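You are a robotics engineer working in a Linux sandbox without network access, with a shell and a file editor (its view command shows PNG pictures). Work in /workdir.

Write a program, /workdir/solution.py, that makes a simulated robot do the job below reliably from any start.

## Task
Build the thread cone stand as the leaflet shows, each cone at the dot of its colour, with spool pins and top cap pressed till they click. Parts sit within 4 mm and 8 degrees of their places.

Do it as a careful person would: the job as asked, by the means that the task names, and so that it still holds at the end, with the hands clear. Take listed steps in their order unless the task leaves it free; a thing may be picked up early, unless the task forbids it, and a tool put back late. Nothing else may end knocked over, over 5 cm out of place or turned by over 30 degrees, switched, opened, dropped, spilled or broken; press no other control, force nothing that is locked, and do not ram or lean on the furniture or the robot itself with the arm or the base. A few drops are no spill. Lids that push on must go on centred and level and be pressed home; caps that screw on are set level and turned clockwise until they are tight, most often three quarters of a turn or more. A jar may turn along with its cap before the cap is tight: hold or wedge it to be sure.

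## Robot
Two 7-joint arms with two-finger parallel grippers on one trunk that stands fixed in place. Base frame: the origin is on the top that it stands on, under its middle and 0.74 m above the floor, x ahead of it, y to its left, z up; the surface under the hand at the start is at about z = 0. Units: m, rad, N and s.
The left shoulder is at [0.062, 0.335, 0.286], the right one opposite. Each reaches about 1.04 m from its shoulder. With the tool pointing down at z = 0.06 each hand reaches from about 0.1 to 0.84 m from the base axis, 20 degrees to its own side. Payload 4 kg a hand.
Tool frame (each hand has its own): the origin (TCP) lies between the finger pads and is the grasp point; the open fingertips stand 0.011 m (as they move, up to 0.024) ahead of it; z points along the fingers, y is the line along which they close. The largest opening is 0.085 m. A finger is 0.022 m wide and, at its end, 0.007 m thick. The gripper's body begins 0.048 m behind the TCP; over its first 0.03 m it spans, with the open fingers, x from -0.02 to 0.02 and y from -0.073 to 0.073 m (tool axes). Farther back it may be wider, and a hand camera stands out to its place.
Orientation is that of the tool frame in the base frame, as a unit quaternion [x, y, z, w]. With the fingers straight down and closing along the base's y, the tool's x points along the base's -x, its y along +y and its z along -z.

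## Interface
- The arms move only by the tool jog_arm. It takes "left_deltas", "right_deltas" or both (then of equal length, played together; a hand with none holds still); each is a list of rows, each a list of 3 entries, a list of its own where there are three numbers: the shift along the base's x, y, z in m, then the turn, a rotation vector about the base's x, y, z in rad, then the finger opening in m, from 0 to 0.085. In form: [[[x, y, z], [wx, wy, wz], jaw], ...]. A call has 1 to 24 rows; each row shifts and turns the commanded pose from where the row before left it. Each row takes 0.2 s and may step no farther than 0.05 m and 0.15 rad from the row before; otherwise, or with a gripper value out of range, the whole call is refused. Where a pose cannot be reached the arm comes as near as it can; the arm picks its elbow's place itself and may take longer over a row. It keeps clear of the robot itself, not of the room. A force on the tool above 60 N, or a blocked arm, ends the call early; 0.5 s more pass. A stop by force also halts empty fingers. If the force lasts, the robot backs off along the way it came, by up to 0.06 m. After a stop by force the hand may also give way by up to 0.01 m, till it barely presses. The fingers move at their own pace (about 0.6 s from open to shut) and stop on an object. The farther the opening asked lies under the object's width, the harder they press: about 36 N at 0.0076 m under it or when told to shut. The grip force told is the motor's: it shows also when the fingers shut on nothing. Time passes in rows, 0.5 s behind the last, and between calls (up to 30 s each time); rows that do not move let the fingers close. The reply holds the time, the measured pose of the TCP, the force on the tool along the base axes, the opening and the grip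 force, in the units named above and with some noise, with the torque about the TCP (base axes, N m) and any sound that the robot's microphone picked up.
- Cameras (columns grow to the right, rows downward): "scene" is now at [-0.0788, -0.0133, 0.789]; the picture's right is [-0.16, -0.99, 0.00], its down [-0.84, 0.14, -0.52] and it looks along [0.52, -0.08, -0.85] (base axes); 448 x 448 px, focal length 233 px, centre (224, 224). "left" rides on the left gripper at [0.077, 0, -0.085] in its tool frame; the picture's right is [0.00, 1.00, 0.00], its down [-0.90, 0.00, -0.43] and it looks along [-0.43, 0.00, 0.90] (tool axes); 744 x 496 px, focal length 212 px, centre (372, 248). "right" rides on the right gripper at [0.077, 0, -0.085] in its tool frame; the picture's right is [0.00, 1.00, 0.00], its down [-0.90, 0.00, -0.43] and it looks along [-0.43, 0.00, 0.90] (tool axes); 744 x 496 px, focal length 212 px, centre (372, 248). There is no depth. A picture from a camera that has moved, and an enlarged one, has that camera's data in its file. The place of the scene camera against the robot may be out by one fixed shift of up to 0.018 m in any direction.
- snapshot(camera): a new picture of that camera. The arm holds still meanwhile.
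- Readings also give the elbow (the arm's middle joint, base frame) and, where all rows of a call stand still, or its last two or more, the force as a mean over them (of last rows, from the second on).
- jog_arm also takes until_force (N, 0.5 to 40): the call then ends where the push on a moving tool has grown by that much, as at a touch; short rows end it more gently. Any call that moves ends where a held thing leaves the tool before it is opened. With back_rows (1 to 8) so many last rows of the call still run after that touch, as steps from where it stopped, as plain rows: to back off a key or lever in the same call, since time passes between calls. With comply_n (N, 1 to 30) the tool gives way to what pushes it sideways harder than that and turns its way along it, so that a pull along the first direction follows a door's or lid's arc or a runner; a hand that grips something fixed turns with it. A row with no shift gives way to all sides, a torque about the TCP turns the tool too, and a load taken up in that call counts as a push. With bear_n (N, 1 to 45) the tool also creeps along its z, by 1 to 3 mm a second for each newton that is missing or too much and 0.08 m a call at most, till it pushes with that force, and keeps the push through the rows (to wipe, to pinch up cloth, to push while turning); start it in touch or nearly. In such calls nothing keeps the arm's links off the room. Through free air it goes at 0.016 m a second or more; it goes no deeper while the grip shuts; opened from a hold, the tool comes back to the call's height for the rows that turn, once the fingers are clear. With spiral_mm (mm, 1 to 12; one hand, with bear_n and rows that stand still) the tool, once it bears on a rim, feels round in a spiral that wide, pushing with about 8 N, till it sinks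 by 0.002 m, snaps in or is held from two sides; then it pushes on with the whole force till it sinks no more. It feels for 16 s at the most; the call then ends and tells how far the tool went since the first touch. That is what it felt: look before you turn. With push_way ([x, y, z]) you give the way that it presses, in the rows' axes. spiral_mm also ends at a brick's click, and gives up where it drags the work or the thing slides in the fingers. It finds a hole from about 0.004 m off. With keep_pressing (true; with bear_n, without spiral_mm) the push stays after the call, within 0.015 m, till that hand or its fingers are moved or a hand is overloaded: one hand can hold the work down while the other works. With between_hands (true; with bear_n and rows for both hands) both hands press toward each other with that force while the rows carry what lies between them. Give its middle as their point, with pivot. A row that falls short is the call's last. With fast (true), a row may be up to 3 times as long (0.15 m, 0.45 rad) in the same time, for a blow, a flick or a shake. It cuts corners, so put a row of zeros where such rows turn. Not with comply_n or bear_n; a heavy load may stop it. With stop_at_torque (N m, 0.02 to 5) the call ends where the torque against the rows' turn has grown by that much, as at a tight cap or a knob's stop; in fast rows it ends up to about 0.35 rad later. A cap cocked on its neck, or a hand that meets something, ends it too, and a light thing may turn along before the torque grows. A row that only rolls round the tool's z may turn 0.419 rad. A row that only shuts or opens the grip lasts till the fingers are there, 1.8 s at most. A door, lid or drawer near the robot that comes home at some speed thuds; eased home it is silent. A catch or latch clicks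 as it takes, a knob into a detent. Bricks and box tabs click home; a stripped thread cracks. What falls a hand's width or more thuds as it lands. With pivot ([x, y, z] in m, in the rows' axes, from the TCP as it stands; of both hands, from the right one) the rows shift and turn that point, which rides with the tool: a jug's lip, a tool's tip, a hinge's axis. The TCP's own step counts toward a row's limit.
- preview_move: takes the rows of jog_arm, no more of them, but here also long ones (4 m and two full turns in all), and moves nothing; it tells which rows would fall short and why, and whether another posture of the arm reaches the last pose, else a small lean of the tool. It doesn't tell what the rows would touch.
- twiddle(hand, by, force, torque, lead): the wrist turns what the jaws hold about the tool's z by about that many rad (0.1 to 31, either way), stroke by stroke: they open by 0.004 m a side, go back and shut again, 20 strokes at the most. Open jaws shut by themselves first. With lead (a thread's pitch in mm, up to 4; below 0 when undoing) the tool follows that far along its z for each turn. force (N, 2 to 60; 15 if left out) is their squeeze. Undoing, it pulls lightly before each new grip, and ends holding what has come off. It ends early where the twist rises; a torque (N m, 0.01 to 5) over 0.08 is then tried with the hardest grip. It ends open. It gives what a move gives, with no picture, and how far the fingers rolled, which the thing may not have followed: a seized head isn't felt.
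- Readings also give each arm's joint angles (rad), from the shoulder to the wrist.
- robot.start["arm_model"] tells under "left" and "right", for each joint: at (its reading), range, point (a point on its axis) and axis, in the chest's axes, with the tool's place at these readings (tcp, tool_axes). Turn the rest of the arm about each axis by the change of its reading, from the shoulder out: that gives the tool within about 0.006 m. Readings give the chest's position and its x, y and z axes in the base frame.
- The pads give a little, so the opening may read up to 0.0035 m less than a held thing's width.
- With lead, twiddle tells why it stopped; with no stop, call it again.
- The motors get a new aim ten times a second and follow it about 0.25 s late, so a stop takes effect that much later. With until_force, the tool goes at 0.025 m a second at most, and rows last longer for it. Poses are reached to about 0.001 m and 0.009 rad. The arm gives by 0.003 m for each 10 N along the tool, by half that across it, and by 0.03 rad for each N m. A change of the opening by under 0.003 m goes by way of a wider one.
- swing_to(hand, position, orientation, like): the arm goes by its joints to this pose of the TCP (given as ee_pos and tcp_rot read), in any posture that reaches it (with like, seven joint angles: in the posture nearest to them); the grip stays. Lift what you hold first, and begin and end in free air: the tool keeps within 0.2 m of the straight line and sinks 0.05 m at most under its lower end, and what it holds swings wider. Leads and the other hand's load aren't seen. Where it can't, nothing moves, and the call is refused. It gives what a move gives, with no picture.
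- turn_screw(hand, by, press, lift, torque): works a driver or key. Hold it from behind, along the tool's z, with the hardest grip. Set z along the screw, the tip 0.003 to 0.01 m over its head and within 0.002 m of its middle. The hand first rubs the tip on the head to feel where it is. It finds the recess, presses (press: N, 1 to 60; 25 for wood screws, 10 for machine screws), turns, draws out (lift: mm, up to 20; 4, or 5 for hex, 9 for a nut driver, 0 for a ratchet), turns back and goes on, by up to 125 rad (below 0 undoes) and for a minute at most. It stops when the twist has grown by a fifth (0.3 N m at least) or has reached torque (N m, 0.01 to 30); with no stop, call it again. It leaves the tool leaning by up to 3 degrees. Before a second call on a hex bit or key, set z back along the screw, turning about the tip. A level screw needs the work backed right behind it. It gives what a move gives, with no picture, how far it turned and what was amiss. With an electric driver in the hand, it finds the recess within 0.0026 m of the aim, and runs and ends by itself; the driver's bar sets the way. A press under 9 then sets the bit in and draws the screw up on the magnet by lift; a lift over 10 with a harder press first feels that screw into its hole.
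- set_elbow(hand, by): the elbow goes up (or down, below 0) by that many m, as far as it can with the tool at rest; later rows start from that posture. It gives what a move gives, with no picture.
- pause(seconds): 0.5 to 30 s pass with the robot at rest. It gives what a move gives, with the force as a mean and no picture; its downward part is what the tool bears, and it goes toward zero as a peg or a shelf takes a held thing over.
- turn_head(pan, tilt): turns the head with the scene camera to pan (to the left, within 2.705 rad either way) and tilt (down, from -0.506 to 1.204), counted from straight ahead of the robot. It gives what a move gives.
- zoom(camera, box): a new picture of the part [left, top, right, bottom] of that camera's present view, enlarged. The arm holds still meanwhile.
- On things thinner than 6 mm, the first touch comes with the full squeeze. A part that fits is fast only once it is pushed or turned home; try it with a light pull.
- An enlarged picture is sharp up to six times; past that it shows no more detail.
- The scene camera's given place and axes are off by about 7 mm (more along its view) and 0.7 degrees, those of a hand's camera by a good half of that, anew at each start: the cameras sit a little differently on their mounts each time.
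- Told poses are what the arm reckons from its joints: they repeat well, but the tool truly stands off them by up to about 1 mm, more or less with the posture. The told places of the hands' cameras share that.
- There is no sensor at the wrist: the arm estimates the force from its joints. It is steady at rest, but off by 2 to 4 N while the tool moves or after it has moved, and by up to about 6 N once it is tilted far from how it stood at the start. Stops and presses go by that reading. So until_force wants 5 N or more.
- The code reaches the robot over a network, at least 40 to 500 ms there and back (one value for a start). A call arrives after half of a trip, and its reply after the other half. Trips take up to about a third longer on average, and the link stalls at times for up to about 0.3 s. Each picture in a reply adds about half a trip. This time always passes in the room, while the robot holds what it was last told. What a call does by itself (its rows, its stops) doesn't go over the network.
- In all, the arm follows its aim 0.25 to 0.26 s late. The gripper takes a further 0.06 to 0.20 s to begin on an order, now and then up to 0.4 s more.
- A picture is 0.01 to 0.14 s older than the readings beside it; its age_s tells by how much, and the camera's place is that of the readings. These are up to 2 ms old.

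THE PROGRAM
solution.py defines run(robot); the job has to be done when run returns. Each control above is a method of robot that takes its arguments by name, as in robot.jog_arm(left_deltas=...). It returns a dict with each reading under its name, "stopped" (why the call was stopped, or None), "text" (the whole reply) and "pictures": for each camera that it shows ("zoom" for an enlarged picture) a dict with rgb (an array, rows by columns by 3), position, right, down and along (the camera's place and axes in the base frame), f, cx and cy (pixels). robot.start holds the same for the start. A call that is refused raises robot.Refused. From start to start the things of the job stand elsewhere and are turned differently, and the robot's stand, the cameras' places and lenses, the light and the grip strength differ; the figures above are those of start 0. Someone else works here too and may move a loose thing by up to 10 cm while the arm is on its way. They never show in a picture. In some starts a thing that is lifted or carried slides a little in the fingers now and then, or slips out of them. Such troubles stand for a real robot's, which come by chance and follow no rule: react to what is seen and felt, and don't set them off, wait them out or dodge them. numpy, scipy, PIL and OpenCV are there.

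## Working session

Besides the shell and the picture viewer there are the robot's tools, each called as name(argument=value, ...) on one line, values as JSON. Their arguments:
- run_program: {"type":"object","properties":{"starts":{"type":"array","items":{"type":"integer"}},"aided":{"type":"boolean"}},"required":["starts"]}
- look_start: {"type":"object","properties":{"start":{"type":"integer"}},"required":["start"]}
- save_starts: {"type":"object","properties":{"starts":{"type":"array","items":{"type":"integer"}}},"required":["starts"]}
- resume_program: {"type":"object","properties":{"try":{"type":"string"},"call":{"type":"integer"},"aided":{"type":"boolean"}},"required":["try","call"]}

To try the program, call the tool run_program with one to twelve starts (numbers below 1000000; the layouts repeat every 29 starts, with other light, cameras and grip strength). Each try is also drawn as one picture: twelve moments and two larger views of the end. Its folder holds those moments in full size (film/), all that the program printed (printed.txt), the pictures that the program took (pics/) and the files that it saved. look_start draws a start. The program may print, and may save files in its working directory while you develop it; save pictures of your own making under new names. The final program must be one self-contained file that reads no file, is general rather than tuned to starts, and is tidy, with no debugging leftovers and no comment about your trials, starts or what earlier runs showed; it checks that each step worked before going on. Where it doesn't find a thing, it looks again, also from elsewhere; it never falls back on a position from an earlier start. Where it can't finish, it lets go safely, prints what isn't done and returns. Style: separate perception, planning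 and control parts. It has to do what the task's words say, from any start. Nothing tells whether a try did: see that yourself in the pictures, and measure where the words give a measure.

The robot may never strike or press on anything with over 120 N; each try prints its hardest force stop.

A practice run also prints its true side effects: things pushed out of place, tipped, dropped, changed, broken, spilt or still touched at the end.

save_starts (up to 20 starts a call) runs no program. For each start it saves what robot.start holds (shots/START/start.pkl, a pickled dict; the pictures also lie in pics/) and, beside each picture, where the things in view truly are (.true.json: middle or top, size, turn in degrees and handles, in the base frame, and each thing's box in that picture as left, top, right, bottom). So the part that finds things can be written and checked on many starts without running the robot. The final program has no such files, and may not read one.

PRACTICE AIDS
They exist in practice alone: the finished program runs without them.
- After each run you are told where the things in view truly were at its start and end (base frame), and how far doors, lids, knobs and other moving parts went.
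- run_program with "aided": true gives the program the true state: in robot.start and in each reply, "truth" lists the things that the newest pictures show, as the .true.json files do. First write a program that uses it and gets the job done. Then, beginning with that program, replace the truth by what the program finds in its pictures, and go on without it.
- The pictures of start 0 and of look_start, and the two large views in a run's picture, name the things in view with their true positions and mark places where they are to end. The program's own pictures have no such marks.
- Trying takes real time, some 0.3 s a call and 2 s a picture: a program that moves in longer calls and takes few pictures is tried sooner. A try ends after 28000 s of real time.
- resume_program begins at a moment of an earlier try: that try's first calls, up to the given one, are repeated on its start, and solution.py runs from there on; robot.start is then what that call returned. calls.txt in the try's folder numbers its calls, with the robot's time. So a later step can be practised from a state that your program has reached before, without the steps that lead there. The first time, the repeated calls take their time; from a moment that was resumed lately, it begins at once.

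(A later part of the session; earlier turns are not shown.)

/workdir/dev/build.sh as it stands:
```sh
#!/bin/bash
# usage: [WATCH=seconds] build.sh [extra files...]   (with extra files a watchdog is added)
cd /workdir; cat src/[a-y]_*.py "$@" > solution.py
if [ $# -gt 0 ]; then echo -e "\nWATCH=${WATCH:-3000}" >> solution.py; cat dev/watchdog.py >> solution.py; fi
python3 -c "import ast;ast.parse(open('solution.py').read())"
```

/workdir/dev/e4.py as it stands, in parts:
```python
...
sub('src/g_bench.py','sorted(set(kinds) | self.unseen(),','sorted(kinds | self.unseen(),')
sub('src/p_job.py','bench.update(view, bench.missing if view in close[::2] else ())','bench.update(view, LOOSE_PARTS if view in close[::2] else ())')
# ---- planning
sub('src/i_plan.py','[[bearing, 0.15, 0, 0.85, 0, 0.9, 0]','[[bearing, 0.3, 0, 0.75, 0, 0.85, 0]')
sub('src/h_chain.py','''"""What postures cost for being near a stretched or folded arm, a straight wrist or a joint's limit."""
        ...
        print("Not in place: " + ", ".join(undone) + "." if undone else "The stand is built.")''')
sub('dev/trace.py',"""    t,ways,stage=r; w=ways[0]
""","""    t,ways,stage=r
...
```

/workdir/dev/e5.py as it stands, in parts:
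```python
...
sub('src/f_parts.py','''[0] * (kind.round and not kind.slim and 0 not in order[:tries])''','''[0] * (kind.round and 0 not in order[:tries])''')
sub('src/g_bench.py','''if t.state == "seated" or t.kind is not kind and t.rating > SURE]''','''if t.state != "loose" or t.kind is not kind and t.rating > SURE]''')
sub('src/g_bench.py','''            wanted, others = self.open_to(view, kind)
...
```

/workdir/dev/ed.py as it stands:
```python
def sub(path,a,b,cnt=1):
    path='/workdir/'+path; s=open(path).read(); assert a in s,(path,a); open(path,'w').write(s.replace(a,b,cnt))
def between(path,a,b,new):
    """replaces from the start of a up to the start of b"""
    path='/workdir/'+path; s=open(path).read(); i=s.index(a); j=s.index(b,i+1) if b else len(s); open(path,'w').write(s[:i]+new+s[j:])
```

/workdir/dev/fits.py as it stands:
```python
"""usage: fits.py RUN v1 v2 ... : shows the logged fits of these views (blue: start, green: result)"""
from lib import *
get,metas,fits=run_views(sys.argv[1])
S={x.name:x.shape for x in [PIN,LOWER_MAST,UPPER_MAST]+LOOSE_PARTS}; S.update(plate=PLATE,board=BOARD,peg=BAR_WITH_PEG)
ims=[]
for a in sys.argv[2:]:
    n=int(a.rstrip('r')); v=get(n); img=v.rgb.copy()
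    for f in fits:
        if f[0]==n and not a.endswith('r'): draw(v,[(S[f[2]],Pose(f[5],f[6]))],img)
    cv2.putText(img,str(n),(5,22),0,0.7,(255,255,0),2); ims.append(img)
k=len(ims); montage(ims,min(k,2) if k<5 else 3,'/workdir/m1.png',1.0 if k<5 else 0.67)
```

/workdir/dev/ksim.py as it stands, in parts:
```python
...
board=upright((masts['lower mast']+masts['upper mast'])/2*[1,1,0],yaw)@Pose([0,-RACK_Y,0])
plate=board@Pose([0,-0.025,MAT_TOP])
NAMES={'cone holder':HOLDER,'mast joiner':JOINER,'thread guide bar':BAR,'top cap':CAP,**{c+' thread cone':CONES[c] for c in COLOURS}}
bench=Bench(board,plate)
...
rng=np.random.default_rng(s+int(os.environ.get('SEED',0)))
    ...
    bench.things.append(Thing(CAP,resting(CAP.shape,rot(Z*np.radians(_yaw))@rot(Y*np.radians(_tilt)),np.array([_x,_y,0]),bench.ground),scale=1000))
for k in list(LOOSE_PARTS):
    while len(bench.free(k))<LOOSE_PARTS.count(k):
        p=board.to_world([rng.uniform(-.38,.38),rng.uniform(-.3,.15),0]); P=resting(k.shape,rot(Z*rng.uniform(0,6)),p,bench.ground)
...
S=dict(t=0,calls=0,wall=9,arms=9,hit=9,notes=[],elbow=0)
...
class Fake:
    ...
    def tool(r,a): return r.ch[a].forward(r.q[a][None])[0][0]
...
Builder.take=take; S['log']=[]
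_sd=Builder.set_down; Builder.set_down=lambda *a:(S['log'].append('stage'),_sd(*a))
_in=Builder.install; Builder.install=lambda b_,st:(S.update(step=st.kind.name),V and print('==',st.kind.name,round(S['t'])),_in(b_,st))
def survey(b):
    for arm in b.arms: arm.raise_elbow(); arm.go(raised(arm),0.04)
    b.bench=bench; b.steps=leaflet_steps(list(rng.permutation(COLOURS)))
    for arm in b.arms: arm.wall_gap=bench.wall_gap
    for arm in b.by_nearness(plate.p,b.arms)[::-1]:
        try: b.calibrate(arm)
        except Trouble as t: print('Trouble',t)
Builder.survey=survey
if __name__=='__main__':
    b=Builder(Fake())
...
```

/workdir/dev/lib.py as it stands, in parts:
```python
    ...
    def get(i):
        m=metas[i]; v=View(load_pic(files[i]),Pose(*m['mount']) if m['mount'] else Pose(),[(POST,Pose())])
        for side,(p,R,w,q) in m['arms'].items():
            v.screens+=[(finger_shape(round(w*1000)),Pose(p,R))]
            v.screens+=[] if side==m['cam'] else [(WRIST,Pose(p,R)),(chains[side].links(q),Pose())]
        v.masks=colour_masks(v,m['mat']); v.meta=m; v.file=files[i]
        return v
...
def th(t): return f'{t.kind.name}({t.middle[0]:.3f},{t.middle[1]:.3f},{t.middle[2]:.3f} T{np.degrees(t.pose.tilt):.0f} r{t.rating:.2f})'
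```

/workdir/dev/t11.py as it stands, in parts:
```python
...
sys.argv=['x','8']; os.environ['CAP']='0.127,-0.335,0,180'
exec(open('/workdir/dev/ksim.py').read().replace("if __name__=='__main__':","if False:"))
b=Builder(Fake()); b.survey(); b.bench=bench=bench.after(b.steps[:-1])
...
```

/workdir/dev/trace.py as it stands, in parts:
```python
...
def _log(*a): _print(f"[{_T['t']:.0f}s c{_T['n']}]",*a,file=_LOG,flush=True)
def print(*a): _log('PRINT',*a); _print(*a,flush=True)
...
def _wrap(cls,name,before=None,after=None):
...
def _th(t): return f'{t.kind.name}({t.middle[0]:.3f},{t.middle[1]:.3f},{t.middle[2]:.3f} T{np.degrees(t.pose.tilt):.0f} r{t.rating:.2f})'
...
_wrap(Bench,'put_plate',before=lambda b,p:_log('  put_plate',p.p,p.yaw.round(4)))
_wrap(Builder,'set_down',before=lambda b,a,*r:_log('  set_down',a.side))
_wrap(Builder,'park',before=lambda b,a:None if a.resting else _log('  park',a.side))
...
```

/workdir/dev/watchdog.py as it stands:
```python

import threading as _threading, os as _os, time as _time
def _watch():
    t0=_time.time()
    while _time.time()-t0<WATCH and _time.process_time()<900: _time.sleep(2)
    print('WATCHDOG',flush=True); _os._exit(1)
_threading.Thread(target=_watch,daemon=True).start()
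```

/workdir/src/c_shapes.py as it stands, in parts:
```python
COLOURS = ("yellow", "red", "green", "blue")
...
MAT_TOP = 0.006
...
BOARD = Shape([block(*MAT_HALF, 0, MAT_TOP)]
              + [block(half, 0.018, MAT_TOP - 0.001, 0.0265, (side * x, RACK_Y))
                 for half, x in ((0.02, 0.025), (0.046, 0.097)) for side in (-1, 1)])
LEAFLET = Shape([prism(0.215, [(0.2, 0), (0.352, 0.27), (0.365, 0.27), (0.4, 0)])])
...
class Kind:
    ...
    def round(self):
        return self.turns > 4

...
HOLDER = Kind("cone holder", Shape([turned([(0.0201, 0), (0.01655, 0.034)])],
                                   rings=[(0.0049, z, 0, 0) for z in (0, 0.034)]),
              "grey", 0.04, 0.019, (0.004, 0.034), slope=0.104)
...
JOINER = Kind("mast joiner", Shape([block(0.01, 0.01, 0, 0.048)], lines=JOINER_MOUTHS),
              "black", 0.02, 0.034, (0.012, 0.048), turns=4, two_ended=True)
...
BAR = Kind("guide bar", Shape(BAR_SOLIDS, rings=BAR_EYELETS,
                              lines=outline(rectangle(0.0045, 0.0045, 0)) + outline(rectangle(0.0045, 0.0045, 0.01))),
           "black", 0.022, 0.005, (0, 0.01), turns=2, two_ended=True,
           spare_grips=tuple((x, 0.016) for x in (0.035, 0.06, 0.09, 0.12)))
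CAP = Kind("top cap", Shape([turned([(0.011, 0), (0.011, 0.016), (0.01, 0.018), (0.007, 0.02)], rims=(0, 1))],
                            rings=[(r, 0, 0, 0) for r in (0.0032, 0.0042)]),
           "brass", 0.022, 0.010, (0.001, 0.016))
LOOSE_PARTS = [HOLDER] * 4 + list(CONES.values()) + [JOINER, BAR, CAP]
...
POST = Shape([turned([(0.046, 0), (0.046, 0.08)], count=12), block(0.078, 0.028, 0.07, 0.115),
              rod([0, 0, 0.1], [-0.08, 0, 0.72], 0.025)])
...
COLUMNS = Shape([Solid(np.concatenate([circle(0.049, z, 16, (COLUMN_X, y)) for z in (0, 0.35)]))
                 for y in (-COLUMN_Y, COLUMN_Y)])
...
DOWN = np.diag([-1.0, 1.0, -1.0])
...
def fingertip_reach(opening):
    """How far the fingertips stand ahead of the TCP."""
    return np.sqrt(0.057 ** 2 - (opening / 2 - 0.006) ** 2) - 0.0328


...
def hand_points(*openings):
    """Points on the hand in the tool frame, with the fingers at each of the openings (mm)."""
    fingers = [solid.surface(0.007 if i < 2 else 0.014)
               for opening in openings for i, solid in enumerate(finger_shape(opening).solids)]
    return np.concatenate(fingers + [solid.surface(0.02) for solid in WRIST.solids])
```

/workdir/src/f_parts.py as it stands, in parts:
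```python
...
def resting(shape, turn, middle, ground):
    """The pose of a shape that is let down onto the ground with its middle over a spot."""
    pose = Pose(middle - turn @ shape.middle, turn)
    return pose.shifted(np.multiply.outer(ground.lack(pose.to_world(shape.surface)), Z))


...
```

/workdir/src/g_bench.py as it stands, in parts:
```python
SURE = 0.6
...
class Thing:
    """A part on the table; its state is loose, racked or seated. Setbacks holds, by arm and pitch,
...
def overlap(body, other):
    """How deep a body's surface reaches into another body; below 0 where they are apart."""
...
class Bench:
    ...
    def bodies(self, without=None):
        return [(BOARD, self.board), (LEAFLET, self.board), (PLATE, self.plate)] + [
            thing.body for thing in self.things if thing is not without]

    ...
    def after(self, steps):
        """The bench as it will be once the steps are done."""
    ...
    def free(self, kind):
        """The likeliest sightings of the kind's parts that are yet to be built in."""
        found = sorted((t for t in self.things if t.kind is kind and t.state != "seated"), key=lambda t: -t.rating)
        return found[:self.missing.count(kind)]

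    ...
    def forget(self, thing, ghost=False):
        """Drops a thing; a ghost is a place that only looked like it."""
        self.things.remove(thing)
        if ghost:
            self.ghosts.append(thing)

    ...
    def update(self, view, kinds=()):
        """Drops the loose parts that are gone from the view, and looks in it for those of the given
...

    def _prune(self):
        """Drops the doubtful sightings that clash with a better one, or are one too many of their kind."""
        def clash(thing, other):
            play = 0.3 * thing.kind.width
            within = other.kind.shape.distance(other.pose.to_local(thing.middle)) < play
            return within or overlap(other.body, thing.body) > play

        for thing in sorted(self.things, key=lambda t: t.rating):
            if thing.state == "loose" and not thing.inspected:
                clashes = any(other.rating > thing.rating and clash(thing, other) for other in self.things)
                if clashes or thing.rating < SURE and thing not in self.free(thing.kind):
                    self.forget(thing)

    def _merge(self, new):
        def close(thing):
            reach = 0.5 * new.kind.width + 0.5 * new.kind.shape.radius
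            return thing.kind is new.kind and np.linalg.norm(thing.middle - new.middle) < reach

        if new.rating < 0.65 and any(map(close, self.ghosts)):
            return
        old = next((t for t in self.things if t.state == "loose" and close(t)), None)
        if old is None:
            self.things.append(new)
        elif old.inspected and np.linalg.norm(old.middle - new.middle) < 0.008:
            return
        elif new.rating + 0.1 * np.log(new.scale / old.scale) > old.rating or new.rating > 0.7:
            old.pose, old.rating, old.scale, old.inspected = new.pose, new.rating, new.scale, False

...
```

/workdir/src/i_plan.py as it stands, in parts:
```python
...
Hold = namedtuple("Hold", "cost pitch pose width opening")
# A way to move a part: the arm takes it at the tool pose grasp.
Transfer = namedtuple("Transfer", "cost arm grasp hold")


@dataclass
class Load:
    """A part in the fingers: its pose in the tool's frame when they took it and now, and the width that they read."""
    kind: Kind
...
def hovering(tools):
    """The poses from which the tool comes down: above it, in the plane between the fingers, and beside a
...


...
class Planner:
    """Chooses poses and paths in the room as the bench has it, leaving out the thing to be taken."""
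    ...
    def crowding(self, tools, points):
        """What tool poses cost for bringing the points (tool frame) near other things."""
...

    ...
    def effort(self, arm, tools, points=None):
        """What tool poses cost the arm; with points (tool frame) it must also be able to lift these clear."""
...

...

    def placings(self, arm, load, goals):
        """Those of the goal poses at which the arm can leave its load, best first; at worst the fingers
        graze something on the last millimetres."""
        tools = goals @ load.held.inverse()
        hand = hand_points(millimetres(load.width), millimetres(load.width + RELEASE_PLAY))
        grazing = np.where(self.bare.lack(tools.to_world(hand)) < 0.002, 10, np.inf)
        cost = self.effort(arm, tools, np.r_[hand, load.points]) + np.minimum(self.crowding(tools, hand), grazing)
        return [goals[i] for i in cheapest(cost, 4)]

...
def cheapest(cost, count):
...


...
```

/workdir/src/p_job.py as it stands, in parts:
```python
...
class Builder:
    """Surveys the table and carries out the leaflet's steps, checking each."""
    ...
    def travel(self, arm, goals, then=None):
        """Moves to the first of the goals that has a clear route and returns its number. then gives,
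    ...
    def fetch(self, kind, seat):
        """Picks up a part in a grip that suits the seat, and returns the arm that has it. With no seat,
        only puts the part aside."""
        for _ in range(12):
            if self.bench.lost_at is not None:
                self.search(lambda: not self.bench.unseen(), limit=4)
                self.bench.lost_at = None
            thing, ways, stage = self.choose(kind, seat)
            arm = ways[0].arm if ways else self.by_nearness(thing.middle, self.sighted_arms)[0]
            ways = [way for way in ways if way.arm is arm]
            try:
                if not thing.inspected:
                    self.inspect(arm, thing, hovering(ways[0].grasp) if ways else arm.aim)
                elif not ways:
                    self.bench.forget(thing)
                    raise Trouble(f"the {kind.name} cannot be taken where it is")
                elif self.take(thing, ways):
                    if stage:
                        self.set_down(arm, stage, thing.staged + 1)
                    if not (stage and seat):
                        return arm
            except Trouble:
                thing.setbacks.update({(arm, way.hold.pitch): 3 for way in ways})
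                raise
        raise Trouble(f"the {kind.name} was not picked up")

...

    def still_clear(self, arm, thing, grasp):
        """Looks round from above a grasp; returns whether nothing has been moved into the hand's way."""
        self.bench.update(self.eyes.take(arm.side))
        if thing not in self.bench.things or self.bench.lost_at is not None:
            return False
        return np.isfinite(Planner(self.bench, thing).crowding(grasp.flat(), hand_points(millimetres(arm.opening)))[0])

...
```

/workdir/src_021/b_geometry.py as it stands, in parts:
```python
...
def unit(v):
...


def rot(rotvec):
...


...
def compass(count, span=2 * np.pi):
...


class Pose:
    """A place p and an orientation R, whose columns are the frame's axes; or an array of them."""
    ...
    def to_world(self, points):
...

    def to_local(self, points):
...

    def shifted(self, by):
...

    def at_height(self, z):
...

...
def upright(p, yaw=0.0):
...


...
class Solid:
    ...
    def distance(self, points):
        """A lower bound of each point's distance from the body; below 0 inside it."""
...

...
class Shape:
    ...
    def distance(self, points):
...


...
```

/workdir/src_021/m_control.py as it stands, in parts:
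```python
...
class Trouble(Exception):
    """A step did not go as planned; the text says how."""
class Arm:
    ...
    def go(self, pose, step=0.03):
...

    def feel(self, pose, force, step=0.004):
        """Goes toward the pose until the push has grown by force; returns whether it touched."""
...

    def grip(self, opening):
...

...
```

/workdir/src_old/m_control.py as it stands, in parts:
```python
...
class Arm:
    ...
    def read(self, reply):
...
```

```bash
cd /workdir; sed -n 25p runs/021_start11/log.txt; sed -n 1,24p runs/021_start11/log.txt | grep -E "survey|calibrated|put_plate" | cut -c1-200; sed -n 224,231p runs/021_start11/log.txt | cut -c1-200;  python3 - <<'EOF'
import json
T={}
for c in ('scene','left','right'):
    for t in json.load(open(f'/workdir/shots/11/pics/000_{c}.true.json'))['things']: T[(t['name'],tuple(t['centre']))]=t
for t in T.values(): print(t['name'],t['centre'],t['tilt'],t['yaw'])
EOF
```

```text
[79s c58] things: guide bar(0.410,-0.054,0.011 T1 r0.63) blue cone(0.467,0.186,0.062 T0 r0.81) green cone(0.360,0.338,0.059 T12 r0.80) yellow cone(0.432,-0.251,0.062 T0 r0.79) mast joiner(0.392,0.217,0.030 T0 r0.78) cone holder(0.205,-0.191,0.023 T0 r0.77) cone holder(0.228,0.190,0.023 T0 r0.84) cone holder(0.074,-0.074,0.017 T0 r0.77) mast joiner(0.411,0.028,0.028 T101 r0.68) top cap(0.054,-0.207,0.011 T90 r0.79) red cone(0.404,-0.385,0.056 T0 r0.74) cone holder(0.063,0.131,0.017 T0 r0.82)
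[11s c15]   put_plate [ 0.3391 -0.0073  0.006 ] -1.5702
[34s c29] calibrated left 3 [-2.1  1.3 -3.2] [-0.0037 -0.0011 -0.0013] plate [ 0.3307 -0.0198  0.006 ] -1.5714
[79s c58] calibrated right 3 [ 0.2  0.6 -0. ] [0.0019 0.0001 0.0043] plate [ 0.3321 -0.0202  0.006 ] -1.5693
[79s c58]   put_plate [ 0.3314 -0.02    0.006 ] -1.5693
[79s c58]   put_plate [ 0.3314 -0.02    0.006 ] -1.5693
[79s c58] survey cpu 21.1 board [ 0.3556 -0.0186  0.    ] -1.58 scene [-13.1  50.4   8.4] ['yellow cone', 'red cone', 'green cone', 'blue cone']
[777s c414] == STEP guide bar 0
[777s c414]   choose guide bar(0.409,-0.054,0.011 T0 r0.58) NO WAYS
[777s c414]   look right [ 0.409 -0.054  0.011]
[777s c414]   park left
[797s c421]   forget mast joiner(0.411,0.028,0.028 T101 r0.68) 
[797s c422]   inspected v106 guide bar(0.407,-0.120,0.011 T0 r0.76) cpu 0.7
[797s c422]   choose guide bar(0.407,-0.120,0.011 T0 r0.76) insp right cost 4.0 pitch 0 tooltilt 0 open 0.036 hold [90.   0.  25.7] STAGE cpu 1.2
[805s c426]    fit refit guide bar v108 d [0.  0.4 0.2] rot [ 0. -0.  0.] sup 0.83 shown 0.73
cone holder [0.062, 0.132, 0.017] 0 64.0
yellow thread cone [0.43, -0.25, 0.062] 0 -46.0
cone holder [0.227, 0.19, 0.023] 0 71.0
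red thread cone [0.402, -0.384, 0.059] 8 -106.0
cone holder [0.072, -0.073, 0.017] 0 -131.0
green thread cone [0.359, 0.337, 0.06] 11 -55.0
cone holder [0.204, -0.191, 0.023] 0 -118.0
blue thread cone [0.466, 0.185, 0.062] 0 -90.0
lower mast [0.451, 0.005, 0.059] 0 -90.0
mast joiner [0.391, 0.217, 0.03] 0 125.0
upper mast [0.451, -0.045, 0.058] 0 -90.0
thread guide bar [0.409, -0.054, 0.011] 0 85.0
spool pin [0.451, 0.105, 0.051] 0 -90.0
spool pin [0.451, 0.055, 0.051] 0 -90.0
spool pin [0.451, -0.095, 0.051] 0 -90.0
spool pin [0.451, -0.145, 0.051] 0 -90.0
```

```bash
cd /workdir/dev; export OMP_NUM_THREADS=1 OPENBLAS_NUM_THREADS=1; timeout 280 python3 ksim.py 11 -v 2>&1 | tail -32 | cut -c1-250; ls ../runs/021_start11/ ../runs/021_start11/film; python3 fits.py 021_start11 63 66 106
```

```text
take spool pin(0.451,-0.095,0.050 T0 r1.00) right 0.0 pinR0
== spool pin 176
take spool pin(0.451,-0.145,0.050 T0 r1.00) right 0.1 pinR0
== cone holder 214
take cone holder(0.227,0.190,0.023 T0 r1.00) right 0.7 holR0
== cone holder 240
take cone holder(0.204,-0.191,0.023 T0 r1.00) left 0.8 holL0
== cone holder 282
take cone holder(0.072,-0.073,0.017 T0 r1.00) left 0.9 holL12
== cone holder 308
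take cone holder(0.062,0.132,0.017 T0 r1.00) right 0.9 holR12
take guide bar(0.409,-0.054,0.011 T0 r1.00) right 7.1 barR0tx
== green cone 378
take green cone(0.359,0.337,0.062 T0 r1.00) left 0.3 conL12
== red cone 417
take red cone(0.402,-0.384,0.056 T0 r1.00) right 0.1 conR0
== yellow cone 454
take yellow cone(0.430,-0.250,0.062 T0 r1.00) right 0.0 conR0
== blue cone 479
take blue cone(0.466,0.185,0.062 T0 r1.00) right 0.3 conR12
== lower mast 506
take lower mast(0.451,0.005,0.058 T0 r1.00) right 0.2 masR0
== mast joiner 547
take mast joiner(0.391,0.217,0.030 T0 r1.00) right 0.1 joiR0
== upper mast 577
take upper mast(0.451,-0.045,0.057 T0 r1.00) right 0.0 masR0
== guide bar 617
take guide bar(0.210,0.170,0.011 T0 r1.00) right 0.9 barR0
== top cap 649
take top cap(0.281,0.262,0.016 T0 r1.00) right 0.1 capR0
The stand is built.
11 t 687 calls 325 elb 4 wall 0.161 arms 0.136 cpu 59 pinR0 pinR0 pinR0 pinR0 holR0 holL0 holL12 holR12 barR0tx stage conL12 conR0 conR0 conR12 masR0 joiR0 masR0 barR0 capR0 []
../runs/021_start11/:
calls.txt
film
film.png
log.txt
pics
printed.txt
solution.py
start.pkl
trace.pkl

../runs/021_start11/film:
00_0s.png
01_31s.png
02_69s.png
03_125s.png
04_159s.png
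05_226s.png
06_286s.png
07_401s.png
08_499s.png
09_619s.png
10_854s.png
11_925s.png
```

View /workdir/m1.png

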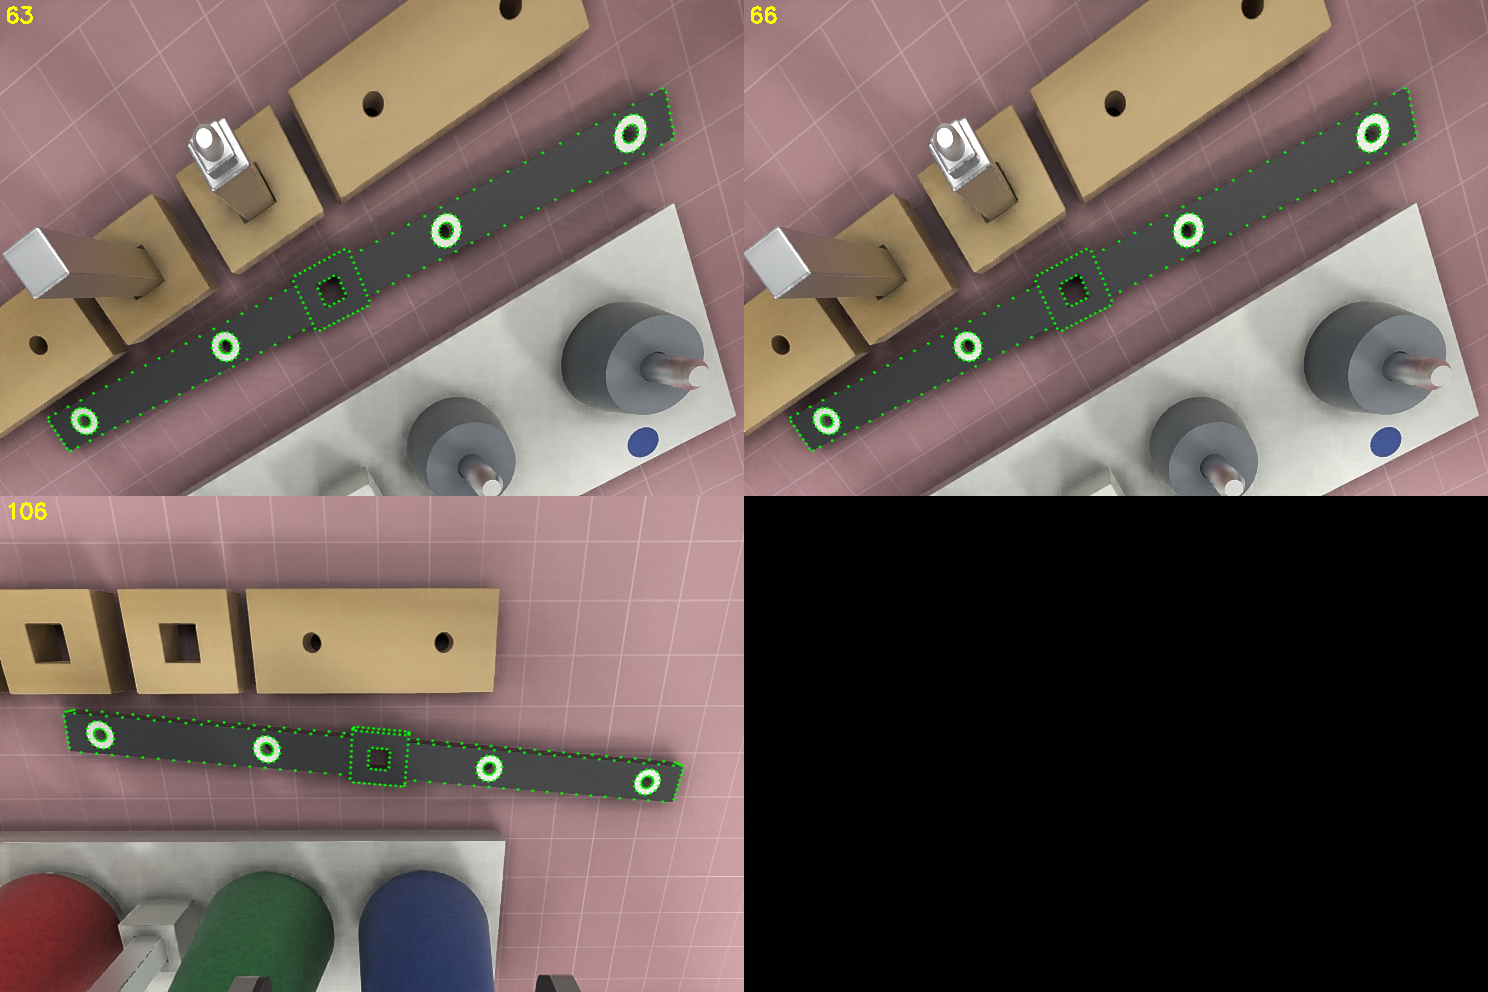

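```bash
cd /workdir/dev; python3 - <<'EOF'
from ed import *
sub('src/i_plan.py','''Transfer = namedtuple("Transfer", "cost arm grasp hold")
''','''Transfer = namedtuple("Transfer", "cost arm grasp hold")

# A way to push a part: the shut fingers come down behind it at the pose tool and move on by shift.
Shove = namedtuple("Shove", "cost arm tool shift")
SHOVE_RUN_UP, SHOVE_LENGTH = 0.008, 0.085
''')
sub('src/i_plan.py','''    def placings(self, arm, load, goals):
''','''    def shoves(self, thing, arms):
        """The ways to push a lying part along its length without running it into others, cheapest first."""
        shape, pose = thing.body
        length, corners = pose.R[:, 0 if thing.kind is BAR else 2], pose.to_world(shape.corners)
        others = [other.body for other in self.bench.things if other is not thing] + [(LEAFLET, self.bench.board)]
        found = []
        for ahead in np.outer((1, -1), unit(length * [1, 1, 0])) if abs(length[2]) < 0.3 else ():
            shifts = np.outer(np.linspace(0, SHOVE_LENGTH, 7), ahead)
            if max(overlap((shape, pose.shifted(shift)), other) for shift in shifts for other in others) > 0:
                continue
            behind = thing.middle + ahead * (((corners - thing.middle) @ ahead).min() - 0.011 - SHOVE_RUN_UP)
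            aside, turn = np.array(list(itertools.product((0, -0.004, 0.004, -0.008, 0.008), compass(4)))).T
            tools = upright(behind + np.outer(aside, np.cross(Z, ahead)), np.arctan2(ahead[1], ahead[0]) + turn)
            tools = (tools @ Pose(R=DOWN)).at_height(corners[:, 2].min() + 0.003 + fingertip_reach(0))
            cost = np.max([self.crowding(tools.shifted(shift), hand_points(0)) for shift in shifts], axis=0)
            cost += 100 * np.abs(aside) + 3 * np.abs(np.sin(turn))
            for arm in arms:
                total = cost + arm.reluctance + self.effort(arm, tools, hand_points(0))
                found += [Shove(total[i], arm, tools[i], shifts[-1]) for i in cheapest(total, 4)]
        return sorted(found, key=lambda way: way.cost)

    def placings(self, arm, load, goals):
''')
sub('src/p_job.py','''                elif not ways:
                    self.bench.forget(thing)
                    raise Trouble(f"the {kind.name} cannot be taken where it is")
''','''                elif not ways:
                    self.shove(thing)
''')
sub('src/p_job.py','''    def still_clear(self, arm, thing, grasp):
''','''    def shove(self, thing):
        """Pushes a part out of a place where the fingers cannot get round it."""
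        ways = Planner(self.bench, thing).shoves(thing, self.sighted_arms) if thing.staged < 2 else []
        if not ways:
            self.bench.forget(thing)
            raise Trouble(f"the {thing.kind.name} cannot be taken where it is")
        arm = ways[0].arm
        ways = [way for way in ways if way.arm is arm]
        arm.grip(0)
        way = ways[self.travel(arm, [hovering(way.tool) for way in ways], lambda i: ways[i].tool)]
        if self.still_clear(arm, thing, way.tool) and not arm.feel(way.tool, 8):
            arm.feel(way.tool.shifted(way.shift), 10)
            thing.pose = thing.pose.shifted((arm.pose.p - way.tool.p - SHOVE_RUN_UP * unit(way.shift)) * [1, 1, 0])
            thing.staged += 1
            arm.go(arm.aim.shifted(-0.003 * unit(way.shift)))
        thing.inspected = False
        arm.go(arm.aim.at_height(hovering(way.tool).p[2]))

    def still_clear(self, arm, thing, grasp):
''')
sub('dev/ksim.py',"plate=board@Pose([0,-0.025,MAT_TOP])","plate=board@Pose([0,-0.025+float(os.environ.get('PLATE',0)),MAT_TOP])")
sub('dev/ksim.py',"_sd=Builder.set_down;","_sh=Builder.shove; Builder.shove=lambda b_,t:(S.update(kind=Hold(0,0,0,0,0)),S['log'].append('shove'),_sh(b_,t),V and print('shoved',th(t)))\n_sd=Builder.set_down;")
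sub('dev/trace.py',"_wrap(Builder,'set_down',","_wrap(Builder,'shove',before=lambda b,t:_log('  set_down: SHOVE',_th(t)),after=lambda r,dt,b,t:_log('  set_down: shoved',_th(t)))\n_wrap(Builder,'set_down',")
EOF
export OMP_NUM_THREADS=1 OPENBLAS_NUM_THREADS=1; (PLATE=0.008 timeout 280 python3 ksim.py 11 -v > k/a.txt 2>&1 &); PLATE=0.003 timeout 280 python3 ksim.py 11 -v 2>&1 | grep -E "bar|rouble|hit|rror" | cut -c1-250; sleep 8;  grep -E "bar|rouble|hit|rror" k/a.txt | cut -c1-250
```

```text
take guide bar(0.409,-0.054,0.011 T0 r1.00) right 7.1 barR0tx
== guide bar 616
take guide bar(0.210,0.170,0.011 T0 r1.00) right 2.9 barR0
11 t 686 calls 325 elb 4 wall 0.161 arms 0.136 cpu 60 pinR0 pinR0 pinR0 pinR0 holR0 holL0 holL12 holR12 barR0tx stage conL12 conR0 conR0 conR12 masR0 joiR0 masR0 barR0 capR0 []
Trouble: the guide bar cannot be taken where it is.
Trouble: no guide bar is to be found.
== guide bar 592
Trouble: no guide bar is to be found.
== guide bar 595
Trouble: no guide bar is to be found.
== guide bar 596
Trouble: no guide bar is to be found.
== guide bar 597
Trouble: no guide bar is to be found.
== guide bar 599
Trouble: no guide bar is to be found.
== guide bar 600
Trouble: no guide bar is to be found.
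== guide bar 601
Stopped no guide bar is to be found
Not in place: guide bar, top cap.
```

```bash
cd /workdir/dev; cat > t12.py <<'EOF'
import sys,os
sys.argv=['x','11']; os.environ['PLATE']='0.008'
exec(open('/workdir/dev/ksim.py').read().replace("if __name__=='__main__':","if False:"))
b=Builder(Fake()); b.survey(); b.bench=bench=bench.after(b.steps[:8])
thing=bench.free(BAR)[0]; pl=Planner(bench,thing)
print(bench.board.p,bench.plate.p,th(thing))
shape,pose=thing.body
for s in (1,-1):
    print([ (o.kind.name,round(max(overlap((shape,pose.shifted(s*d*pose.R[:,0])),o.body) for d in np.linspace(0,.085,7)),3)) for o in bench.things if o is not thing and np.linalg.norm(o.middle-thing.middle)<0.3])
print([(w.cost,w.arm.side,w.tool.p,w.shift) for w in pl.shoves(thing,b.arms)])
EOF
OMP_NUM_THREADS=1 timeout 300 python3 t12.py
```

```text
[ 0.356 -0.02   0.   ] [ 0.339 -0.02   0.006] guide bar(0.409,-0.054,0.011 T0 r1.00)
[('lower mast', np.float64(-0.018)), ('upper mast', np.float64(-0.022)), ('yellow cone', np.float64(-0.01)), ('blue cone', np.float64(-0.003)), ('mast joiner', np.float64(-0.029)), ('spool pin', np.float64(-0.002)), ('spool pin', np.float64(-0.061)), ('spool pin', np.float64(-0.053)), ('spool pin', np.float64(-0.007)), ('cone holder', np.float64(-0.011)), ('cone holder', np.float64(-0.044)), ('cone holder', np.float64(-0.036)), ('cone holder', np.float64(-0.003))]
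[('lower mast', np.float64(-0.021)), ('upper mast', np.float64(-0.024)), ('yellow cone', np.float64(-0.002)), ('blue cone', np.float64(-0.057)), ('mast joiner', np.float64(-0.112)), ('spool pin', np.float64(-0.002)), ('spool pin', np.float64(-0.012)), ('spool pin', np.float64(-0.053)), ('spool pin', np.float64(-0.047)), ('cone holder', np.float64(-0.011)), ('cone holder', np.float64(-0.009)), ('cone holder', np.float64(-0.035)), ('cone holder', np.float64(-0.03))]
[]
```

```bash
cd /workdir/dev; cat >> t12.py <<'EOF'
_c=Planner.crowding
def c(s,t,p):
    r=_c(s,t,p); print(r); return r
Planner.crowding=c
_e=Planner.effort
def e(s,a,t,p=None):
    r=_e(s,a,t,p); print(a.side,r.round(1),t.p[0]); return r
Planner.effort=e
pl.shoves(thing,b.arms)
EOF
OMP_NUM_THREADS=1 timeout 300 python3 t12.py | tail -n +5 | cut -c1-150
```

```text
[inf inf inf inf inf inf inf inf inf inf inf inf inf inf inf inf inf 2.7 inf inf]
[2.7 inf inf inf 2.7 inf inf inf 2.7 2.7 2.7 inf inf inf inf inf 2.7 inf 2.7 inf]
[2.7 0.7 2.7 2.7 2.7 2.7 2.7 inf inf 2.7 inf 2.7 inf inf inf inf inf inf inf inf]
[2.7 0.7 2.7 0.7 2.7 0.7 0.7 0.7 inf 2.7 inf 2.7 2.7 0.7 0.7 0.7 inf inf inf inf]
[0.7 0.7 0.7 0.7 2.7 0.7 0.7 0.7 2.7 2.7 2.7 2.7 inf 0.7 0.7 0.7 inf inf inf inf]
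[0.7 0.7 0.7 0.7 0.7 0.7 0.7 0.7 2.7 0.7 2.7 0.7 2.7 0.7 0.7 0.7 inf 2.7 inf 2.7]
[0.7 0.7 0.7 0.7 0.7 0.7 0.7 0.7 2.7 0.7 2.7 0.7 2.7 0.7 2.7 0.7 inf 2.7 inf 2.7]
left [0.  0.1 0.5 0.1 0.  0.1 0.4 0.1 0.  0.1 0.5 0.1 0.  0.1 0.4 0.1 0.  0.1 0.5 0.1] [ 0.3958 -0.2044  0.0329]
right [0.6 0.5 0.4 1.8 0.6 0.5 0.4 1.8 0.7 0.6 0.5 1.8 0.5 0.5 0.4 1.8 0.7 0.6 0.5 1.9] [ 0.3958 -0.2044  0.0329]
[inf inf inf inf inf 2.7 inf 2.7 inf inf inf inf 2.7 2.7 2.7 2.7 inf inf inf inf]
[inf inf inf inf inf 2.7 inf 2.7 inf inf inf inf 2.7 0.7 2.7 0.7 inf inf inf inf]
[inf inf inf inf 2.7 2.7 2.7 2.7 inf inf inf inf 2.7 0.7 2.7 0.7 inf inf inf inf]
[inf 2.7 inf 2.7 2.7 2.7 2.7 2.7 inf inf inf inf 2.7 0.7 2.7 0.7 inf inf inf inf]
[inf inf inf 2.7 2.7 2.7 2.7 2.7 inf inf inf inf 2.7 inf 2.7 0.7 inf inf inf inf]
[inf 2.7 inf inf inf inf inf inf inf inf inf inf inf inf inf inf inf inf inf inf]
[inf inf inf 2.7 inf inf inf 2.7 inf inf inf 2.7 inf inf inf inf inf inf inf inf]
left [0.1 1.2 0.1 0.  0.1 1.2 0.1 0.  0.1 1.2 0.1 0.  0.1 1.1 0.1 0.  0.1 1.2 0.1 0. ] [0.4222 0.0964 0.0329]
right [0.  0.1 0.6 0.1 0.  0.1 0.6 0.1 0.  0.1 0.6 0.1 0.  0.1 0.7 0.1 0.  0.1 0.6 0.1] [0.4222 0.0964 0.0329]
```

```bash
cd /workdir/dev; python3 - <<'EOF'
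from ed import *
between('src/i_plan.py','''    def shoves(self, thing, arms):''','''    def placings(self, arm, load, goals):''','''    def shoves(self, thing, arms):
        """The ways to push a lying part along its length without running it into others, cheapest first."""
        shape, pose = thing.body
        length, corners = pose.R[:, 0 if thing.kind is BAR else 2], pose.to_world(shape.corners)
        others = [other.body for other in self.bench.things if other is not thing] + [(LEAFLET, self.bench.board)]
        aside, veer, turn = np.array(list(itertools.product(np.arange(-2, 3) * 0.004, (0, -0.08, 0.08), compass(4)))).T
        shares, found = np.linspace(0, 1, 7), []
        for ahead in np.outer((1, -1), unit(length * [1, 1, 0])) if abs(length[2]) < 0.3 else ():
            swept = pose.shifted(np.outer(shares, SHOVE_LENGTH * ahead))
            if any(overlap((shape, place), other) > 0 for place in swept for other in others):
                continue
            behind = thing.middle + ahead * (((corners - thing.middle) @ ahead).min() - 0.011 - SHOVE_RUN_UP)
            across = np.cross(Z, ahead)
            tools = upright(behind + np.outer(aside, across), np.arctan2(ahead[1], ahead[0]) + turn) @ Pose(R=DOWN)
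            tools = tools.at_height(corners[:, 2].min() + 0.003 + fingertip_reach(0))
            shifts = SHOVE_LENGTH * (ahead + np.outer(veer, across))
            cost = np.max([self.crowding(tools.shifted(share * shifts), hand_points(0)) for share in shares], axis=0)
            cost += 100 * np.maximum(np.abs(aside), np.abs(aside + SHOVE_LENGTH * veer)) + 3 * np.abs(np.sin(turn))
            for arm in arms:
                total = cost + arm.reluctance + self.effort(arm, tools, hand_points(0))
                found += [Shove(total[i], arm, tools[i], shifts[i]) for i in cheapest(total, 4)]
        return sorted(found, key=lambda way: way.cost)

''')
EOF
export OMP_NUM_THREADS=1 OPENBLAS_NUM_THREADS=1; (PLATE=0.008 timeout 280 python3 ksim.py 11 -v > k/a.txt 2>&1 &); PLATE=0.005 timeout 280 python3 ksim.py 11 -v 2>&1 | grep -E "bar|rouble|hit|rror" | cut -c1-250; sleep 8;  grep -E "bar|rouble|hit|rror" k/a.txt | cut -c1-250
```

```text
   ! hit left [ 0.41 -0.05  0.01] cone holder
   ! hit left [ 0.41 -0.05  0.01] cone holder
   ! hit left [ 0.41 -0.05  0.01] cone holder
   ! hit left [ 0.41 -0.05  0.01] cone holder
   ! hit left [ 0.41 -0.05  0.01] cone holder
   ! hit left [ 0.41 -0.05  0.01] cone holder
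   ! hit left [ 0.41 -0.05  0.01] cone holder
   ! hit left [ 0.41 -0.05  0.01] cone holder
   ! hit left [ 0.41 -0.05  0.01] cone holder
   ! hit left [ 0.41 -0.05  0.01] cone holder
   ! hit left [ 0.41 -0.05  0.01] cone holder
   ! hit left [ 0.41 -0.05  0.01] cone holder
   ! hit left [ 0.41 -0.05  0.01] cone holder
   ! hit left [ 0.41 -0.05  0.01] cone holder
   ! hit left [ 0.41 -0.05  0.01] cone holder
   ! hit left [ 0.41 -0.05  0.01] cone holder
   ! hit left [ 0.41 -0.05  0.01] cone holder
   ! hit left [ 0.41 -0.05  0.01] cone holder
   ! hit left [ 0.41 -0.05  0.01] cone holder
shoved guide bar(0.416,0.023,0.011 T0 r1.00)
take guide bar(0.416,0.023,0.011 T0 r1.00) left 8.0 barL24x
== guide bar 639
take guide bar(0.210,-0.110,0.011 T0 r1.00) left 1.0 barL0
11 t 742 calls 344 elb 5 wall 0.161 arms 0.136 cpu 60 pinR0 pinR0 pinR0 pinR0 holR0 holL0 holL12 holR12 shove barL24x stage conL12 conR0 conR0 conR12 masR0 joiR0 masR0 barL0 capR0 ['hit left [ 0.41 -0.05  0.01] cone holder']
Trouble: the guide bar cannot be taken where it is.
Trouble: no guide bar is to be found.
== guide bar 592
Trouble: no guide bar is to be found.
== guide bar 595
Trouble: no guide bar is to be found.
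== guide bar 596
Trouble: no guide bar is to be found.
== guide bar 597
Trouble: no guide bar is to be found.
== guide bar 599
Trouble: no guide bar is to be found.
== guide bar 600
Trouble: no guide bar is to be found.
== guide bar 601
Stopped no guide bar is to be found
Not in place: guide bar, top cap.
```

```bash
cd /workdir/dev; python3 - <<'EOF'
from ed import *
between('src/g_bench.py','''    def _prune(self):''','''    def _merge(self, new):''','''    def _prune(self):
        """Drops the sightings that clash with a better one, and those that are one too many of their kind
        if they are doubtful or right beside a part of the same colour."""
        def clash(thing, other):
            play = 0.3 * thing.kind.width
            within = other.kind.shape.distance(other.pose.to_local(thing.middle)) < play
            return within or overlap(other.body, thing.body) > play

        def doubtful(thing):
            alike = [t for t in self.things if t is not thing and t.kind.material == thing.kind.material]
            return thing.rating < SURE or any(overlap(thing.body, other.body) > -0.015 for other in alike)

        for thing in sorted(self.things, key=lambda t: t.rating):
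            if thing.state == "loose" and not thing.inspected:
                clashes = any(other.rating > thing.rating and clash(thing, other) for other in self.things)
                if clashes or thing not in self.free(thing.kind) and doubtful(thing):
                    self.forget(thing)

''')
sub('dev/ksim.py',"for k in list(LOOSE_PARTS):\n","""if os.environ.get('SEED'):
    bench.things=[t for t in bench.things if t.state=='racked']
    for k in sorted(LOOSE_PARTS,key=lambda k:-k.shape.radius):
        ly,inv={CAP:(.3,.15),HOLDER:(.08,.03),JOINER:(.12,0),BAR:(0,0)}.get(k,(.05,0)); u=rng.uniform()
        T_=np.pi/2+k.slope if u<ly else np.pi if u<ly+inv else 0
        for _ in range(3000):
            p=board.to_world([rng.uniform(-.43,.43)*(0.6 if k is BAR else 1),rng.uniform(-.33 if k.material not in COLOURS else -.1,.16),0]); P=resting(k.shape,rot(Z*rng.uniform(0,6.3))@rot(Y*T_),p,bench.ground)
            W=P.to_world(k.shape.surface)
            if W[:,2].min()<0.007 and p[0]>0.05 and COLUMNS.distance(W).min()>0.005 and POST.distance(W).min()>0.01 and all(overlap((k.shape,P),o)<-0.008 for o in bench.bodies()[1:]) and BOARD.distance(board.to_local(W[W[:,2]>0.012])).min()>0.005: break
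        bench.things.append(Thing(k,P,scale=1000)); V and print('made',th(bench.things[-1]))
for k in list(LOOSE_PARTS):
""")
EOF
cat > kseed.sh <<'EOF'
#!/bin/bash
# kseed.sh START:SEED ...
cd /workdir/dev; printf '%s\n' "$@" | OMP_NUM_THREADS=1 OPENBLAS_NUM_THREADS=1 xargs -P2 -I{} sh -c 'a={}; SEED=${a#*:} timeout 500 python3 ksim.py ${a%:*} -v > k/s{}.txt 2>&1'
EOF
chmod +x kseed.sh; timeout 570 ./kseed.sh 0:100 3:200 5:300 8:400 11:500 12:600 14:700 17:800 1:900 2:1000; for f in k/s*:*.txt; do echo "-- $f"; grep -E "Trouble|Stopped|Error|cpu" $f | uniq | grep -v "is to be found" | cut -c1-380; done
```

```text
-- k/s0:100.txt
0 t 700 calls 319 elb 7 wall 0.124 arms 0.102 cpu 52 pinR0 pinR0 pinR0 pinR12 holR24 holR0 holR24 holL45 conR0 conR12 conR0 conR12 masR0 joiR24 masR0 barL12 capL0 []
-- k/s11:500.txt
11 t 686 calls 317 elb 5 wall 0.161 arms 0.090 cpu 52 pinR0 pinR0 pinR0 pinR0 holR0 holL35 holL0 holR12 conL0 conL12 conL12 conR12 masR0 joiL0 masL0 barL12 capL0 []
-- k/s12:600.txt
12 t 618 calls 296 elb 4 wall 0.177 arms 0.176 cpu 49 pinR0 pinR0 pinR12 pinR24 holR12 holR12 holR24 holR55 conR0 conR24 conR12 conR12 masR0 joiR12 masR12 barR0 capR12 []
-- k/s14:700.txt
14 t 723 calls 333 elb 7 wall 0.161 arms 0.091 cpu 59 pinR0 pinR0 pinR0 pinR0 holR0 holR12 holR0 holR35 conR12 conR0 conR0 conR12 masR0 joiL35 masL0 barR0 capL115 stage capR45 []
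-- k/s17:800.txt
17 t 773 calls 363 elb 6 wall 0.147 arms 0.109 cpu 67 pinR0 pinR12 pinR24 pinR35 holR12 holR0 holR35 holR24 conL45 stage conR0 conL70 stage conR0 conR45 conR24 masR24 joiL55 stage joiR0 masR24 barR12 capR12 []
-- k/s1:900.txt
1 t 695 calls 326 elb 4 wall 0.161 arms 0.138 cpu 55 pinL0 pinL0 pinL0 pinL0 holL12 holL12 holL0 holR35 capL135 stage conL0 conL12 conL0 conL0 masL0 joiR0 masR0 barL0 capL70 []
-- k/s2:1000.txt
2 t 671 calls 316 elb 6 wall 0.097 arms 0.099 cpu 52 pinR0 pinR0 pinR0 pinR0 holL35 holL0 holL0 holR45 conR12 conR0 conR12 conL45 masL0 joiL0 masL0 barL0 capR12 []
-- k/s3:200.txt
3 t 670 calls 311 elb 3 wall 0.161 arms 0.119 cpu 49 pinL0 pinL0 pinL0 pinL0 holR0 holR0 holR35 holR24 conR12 conL0 conL0 conR0 masR0 joiR24 masR0 barL0 capL24 []
-- k/s5:300.txt
5 t 691 calls 323 elb 8 wall 0.161 arms 0.158 cpu 52 pinR0 pinR0 pinR0 pinR0 holL0 holL12 holR35 holR12 conL0 conL24 conL12 conL12 masL0 joiL35 masL0 barR12 capL0 []
-- k/s8:400.txt
8 t 685 calls 324 elb 8 wall 0.161 arms 0.172 cpu 51 pinR0 pinR0 pinR0 pinR12 holR0 holR35 holR24 holR24 capR135 stage conL0 conR0 conR0 conR12 masR0 joiR0 masR0 barR12 capR70 []
```

```bash
cd /workdir; rm -rf src_024; cp -r src src_024; WATCH=4500 ./dev/build.sh dev/trace.py; awk 'length>120' src/*.py | wc -l
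```

```text
0
```

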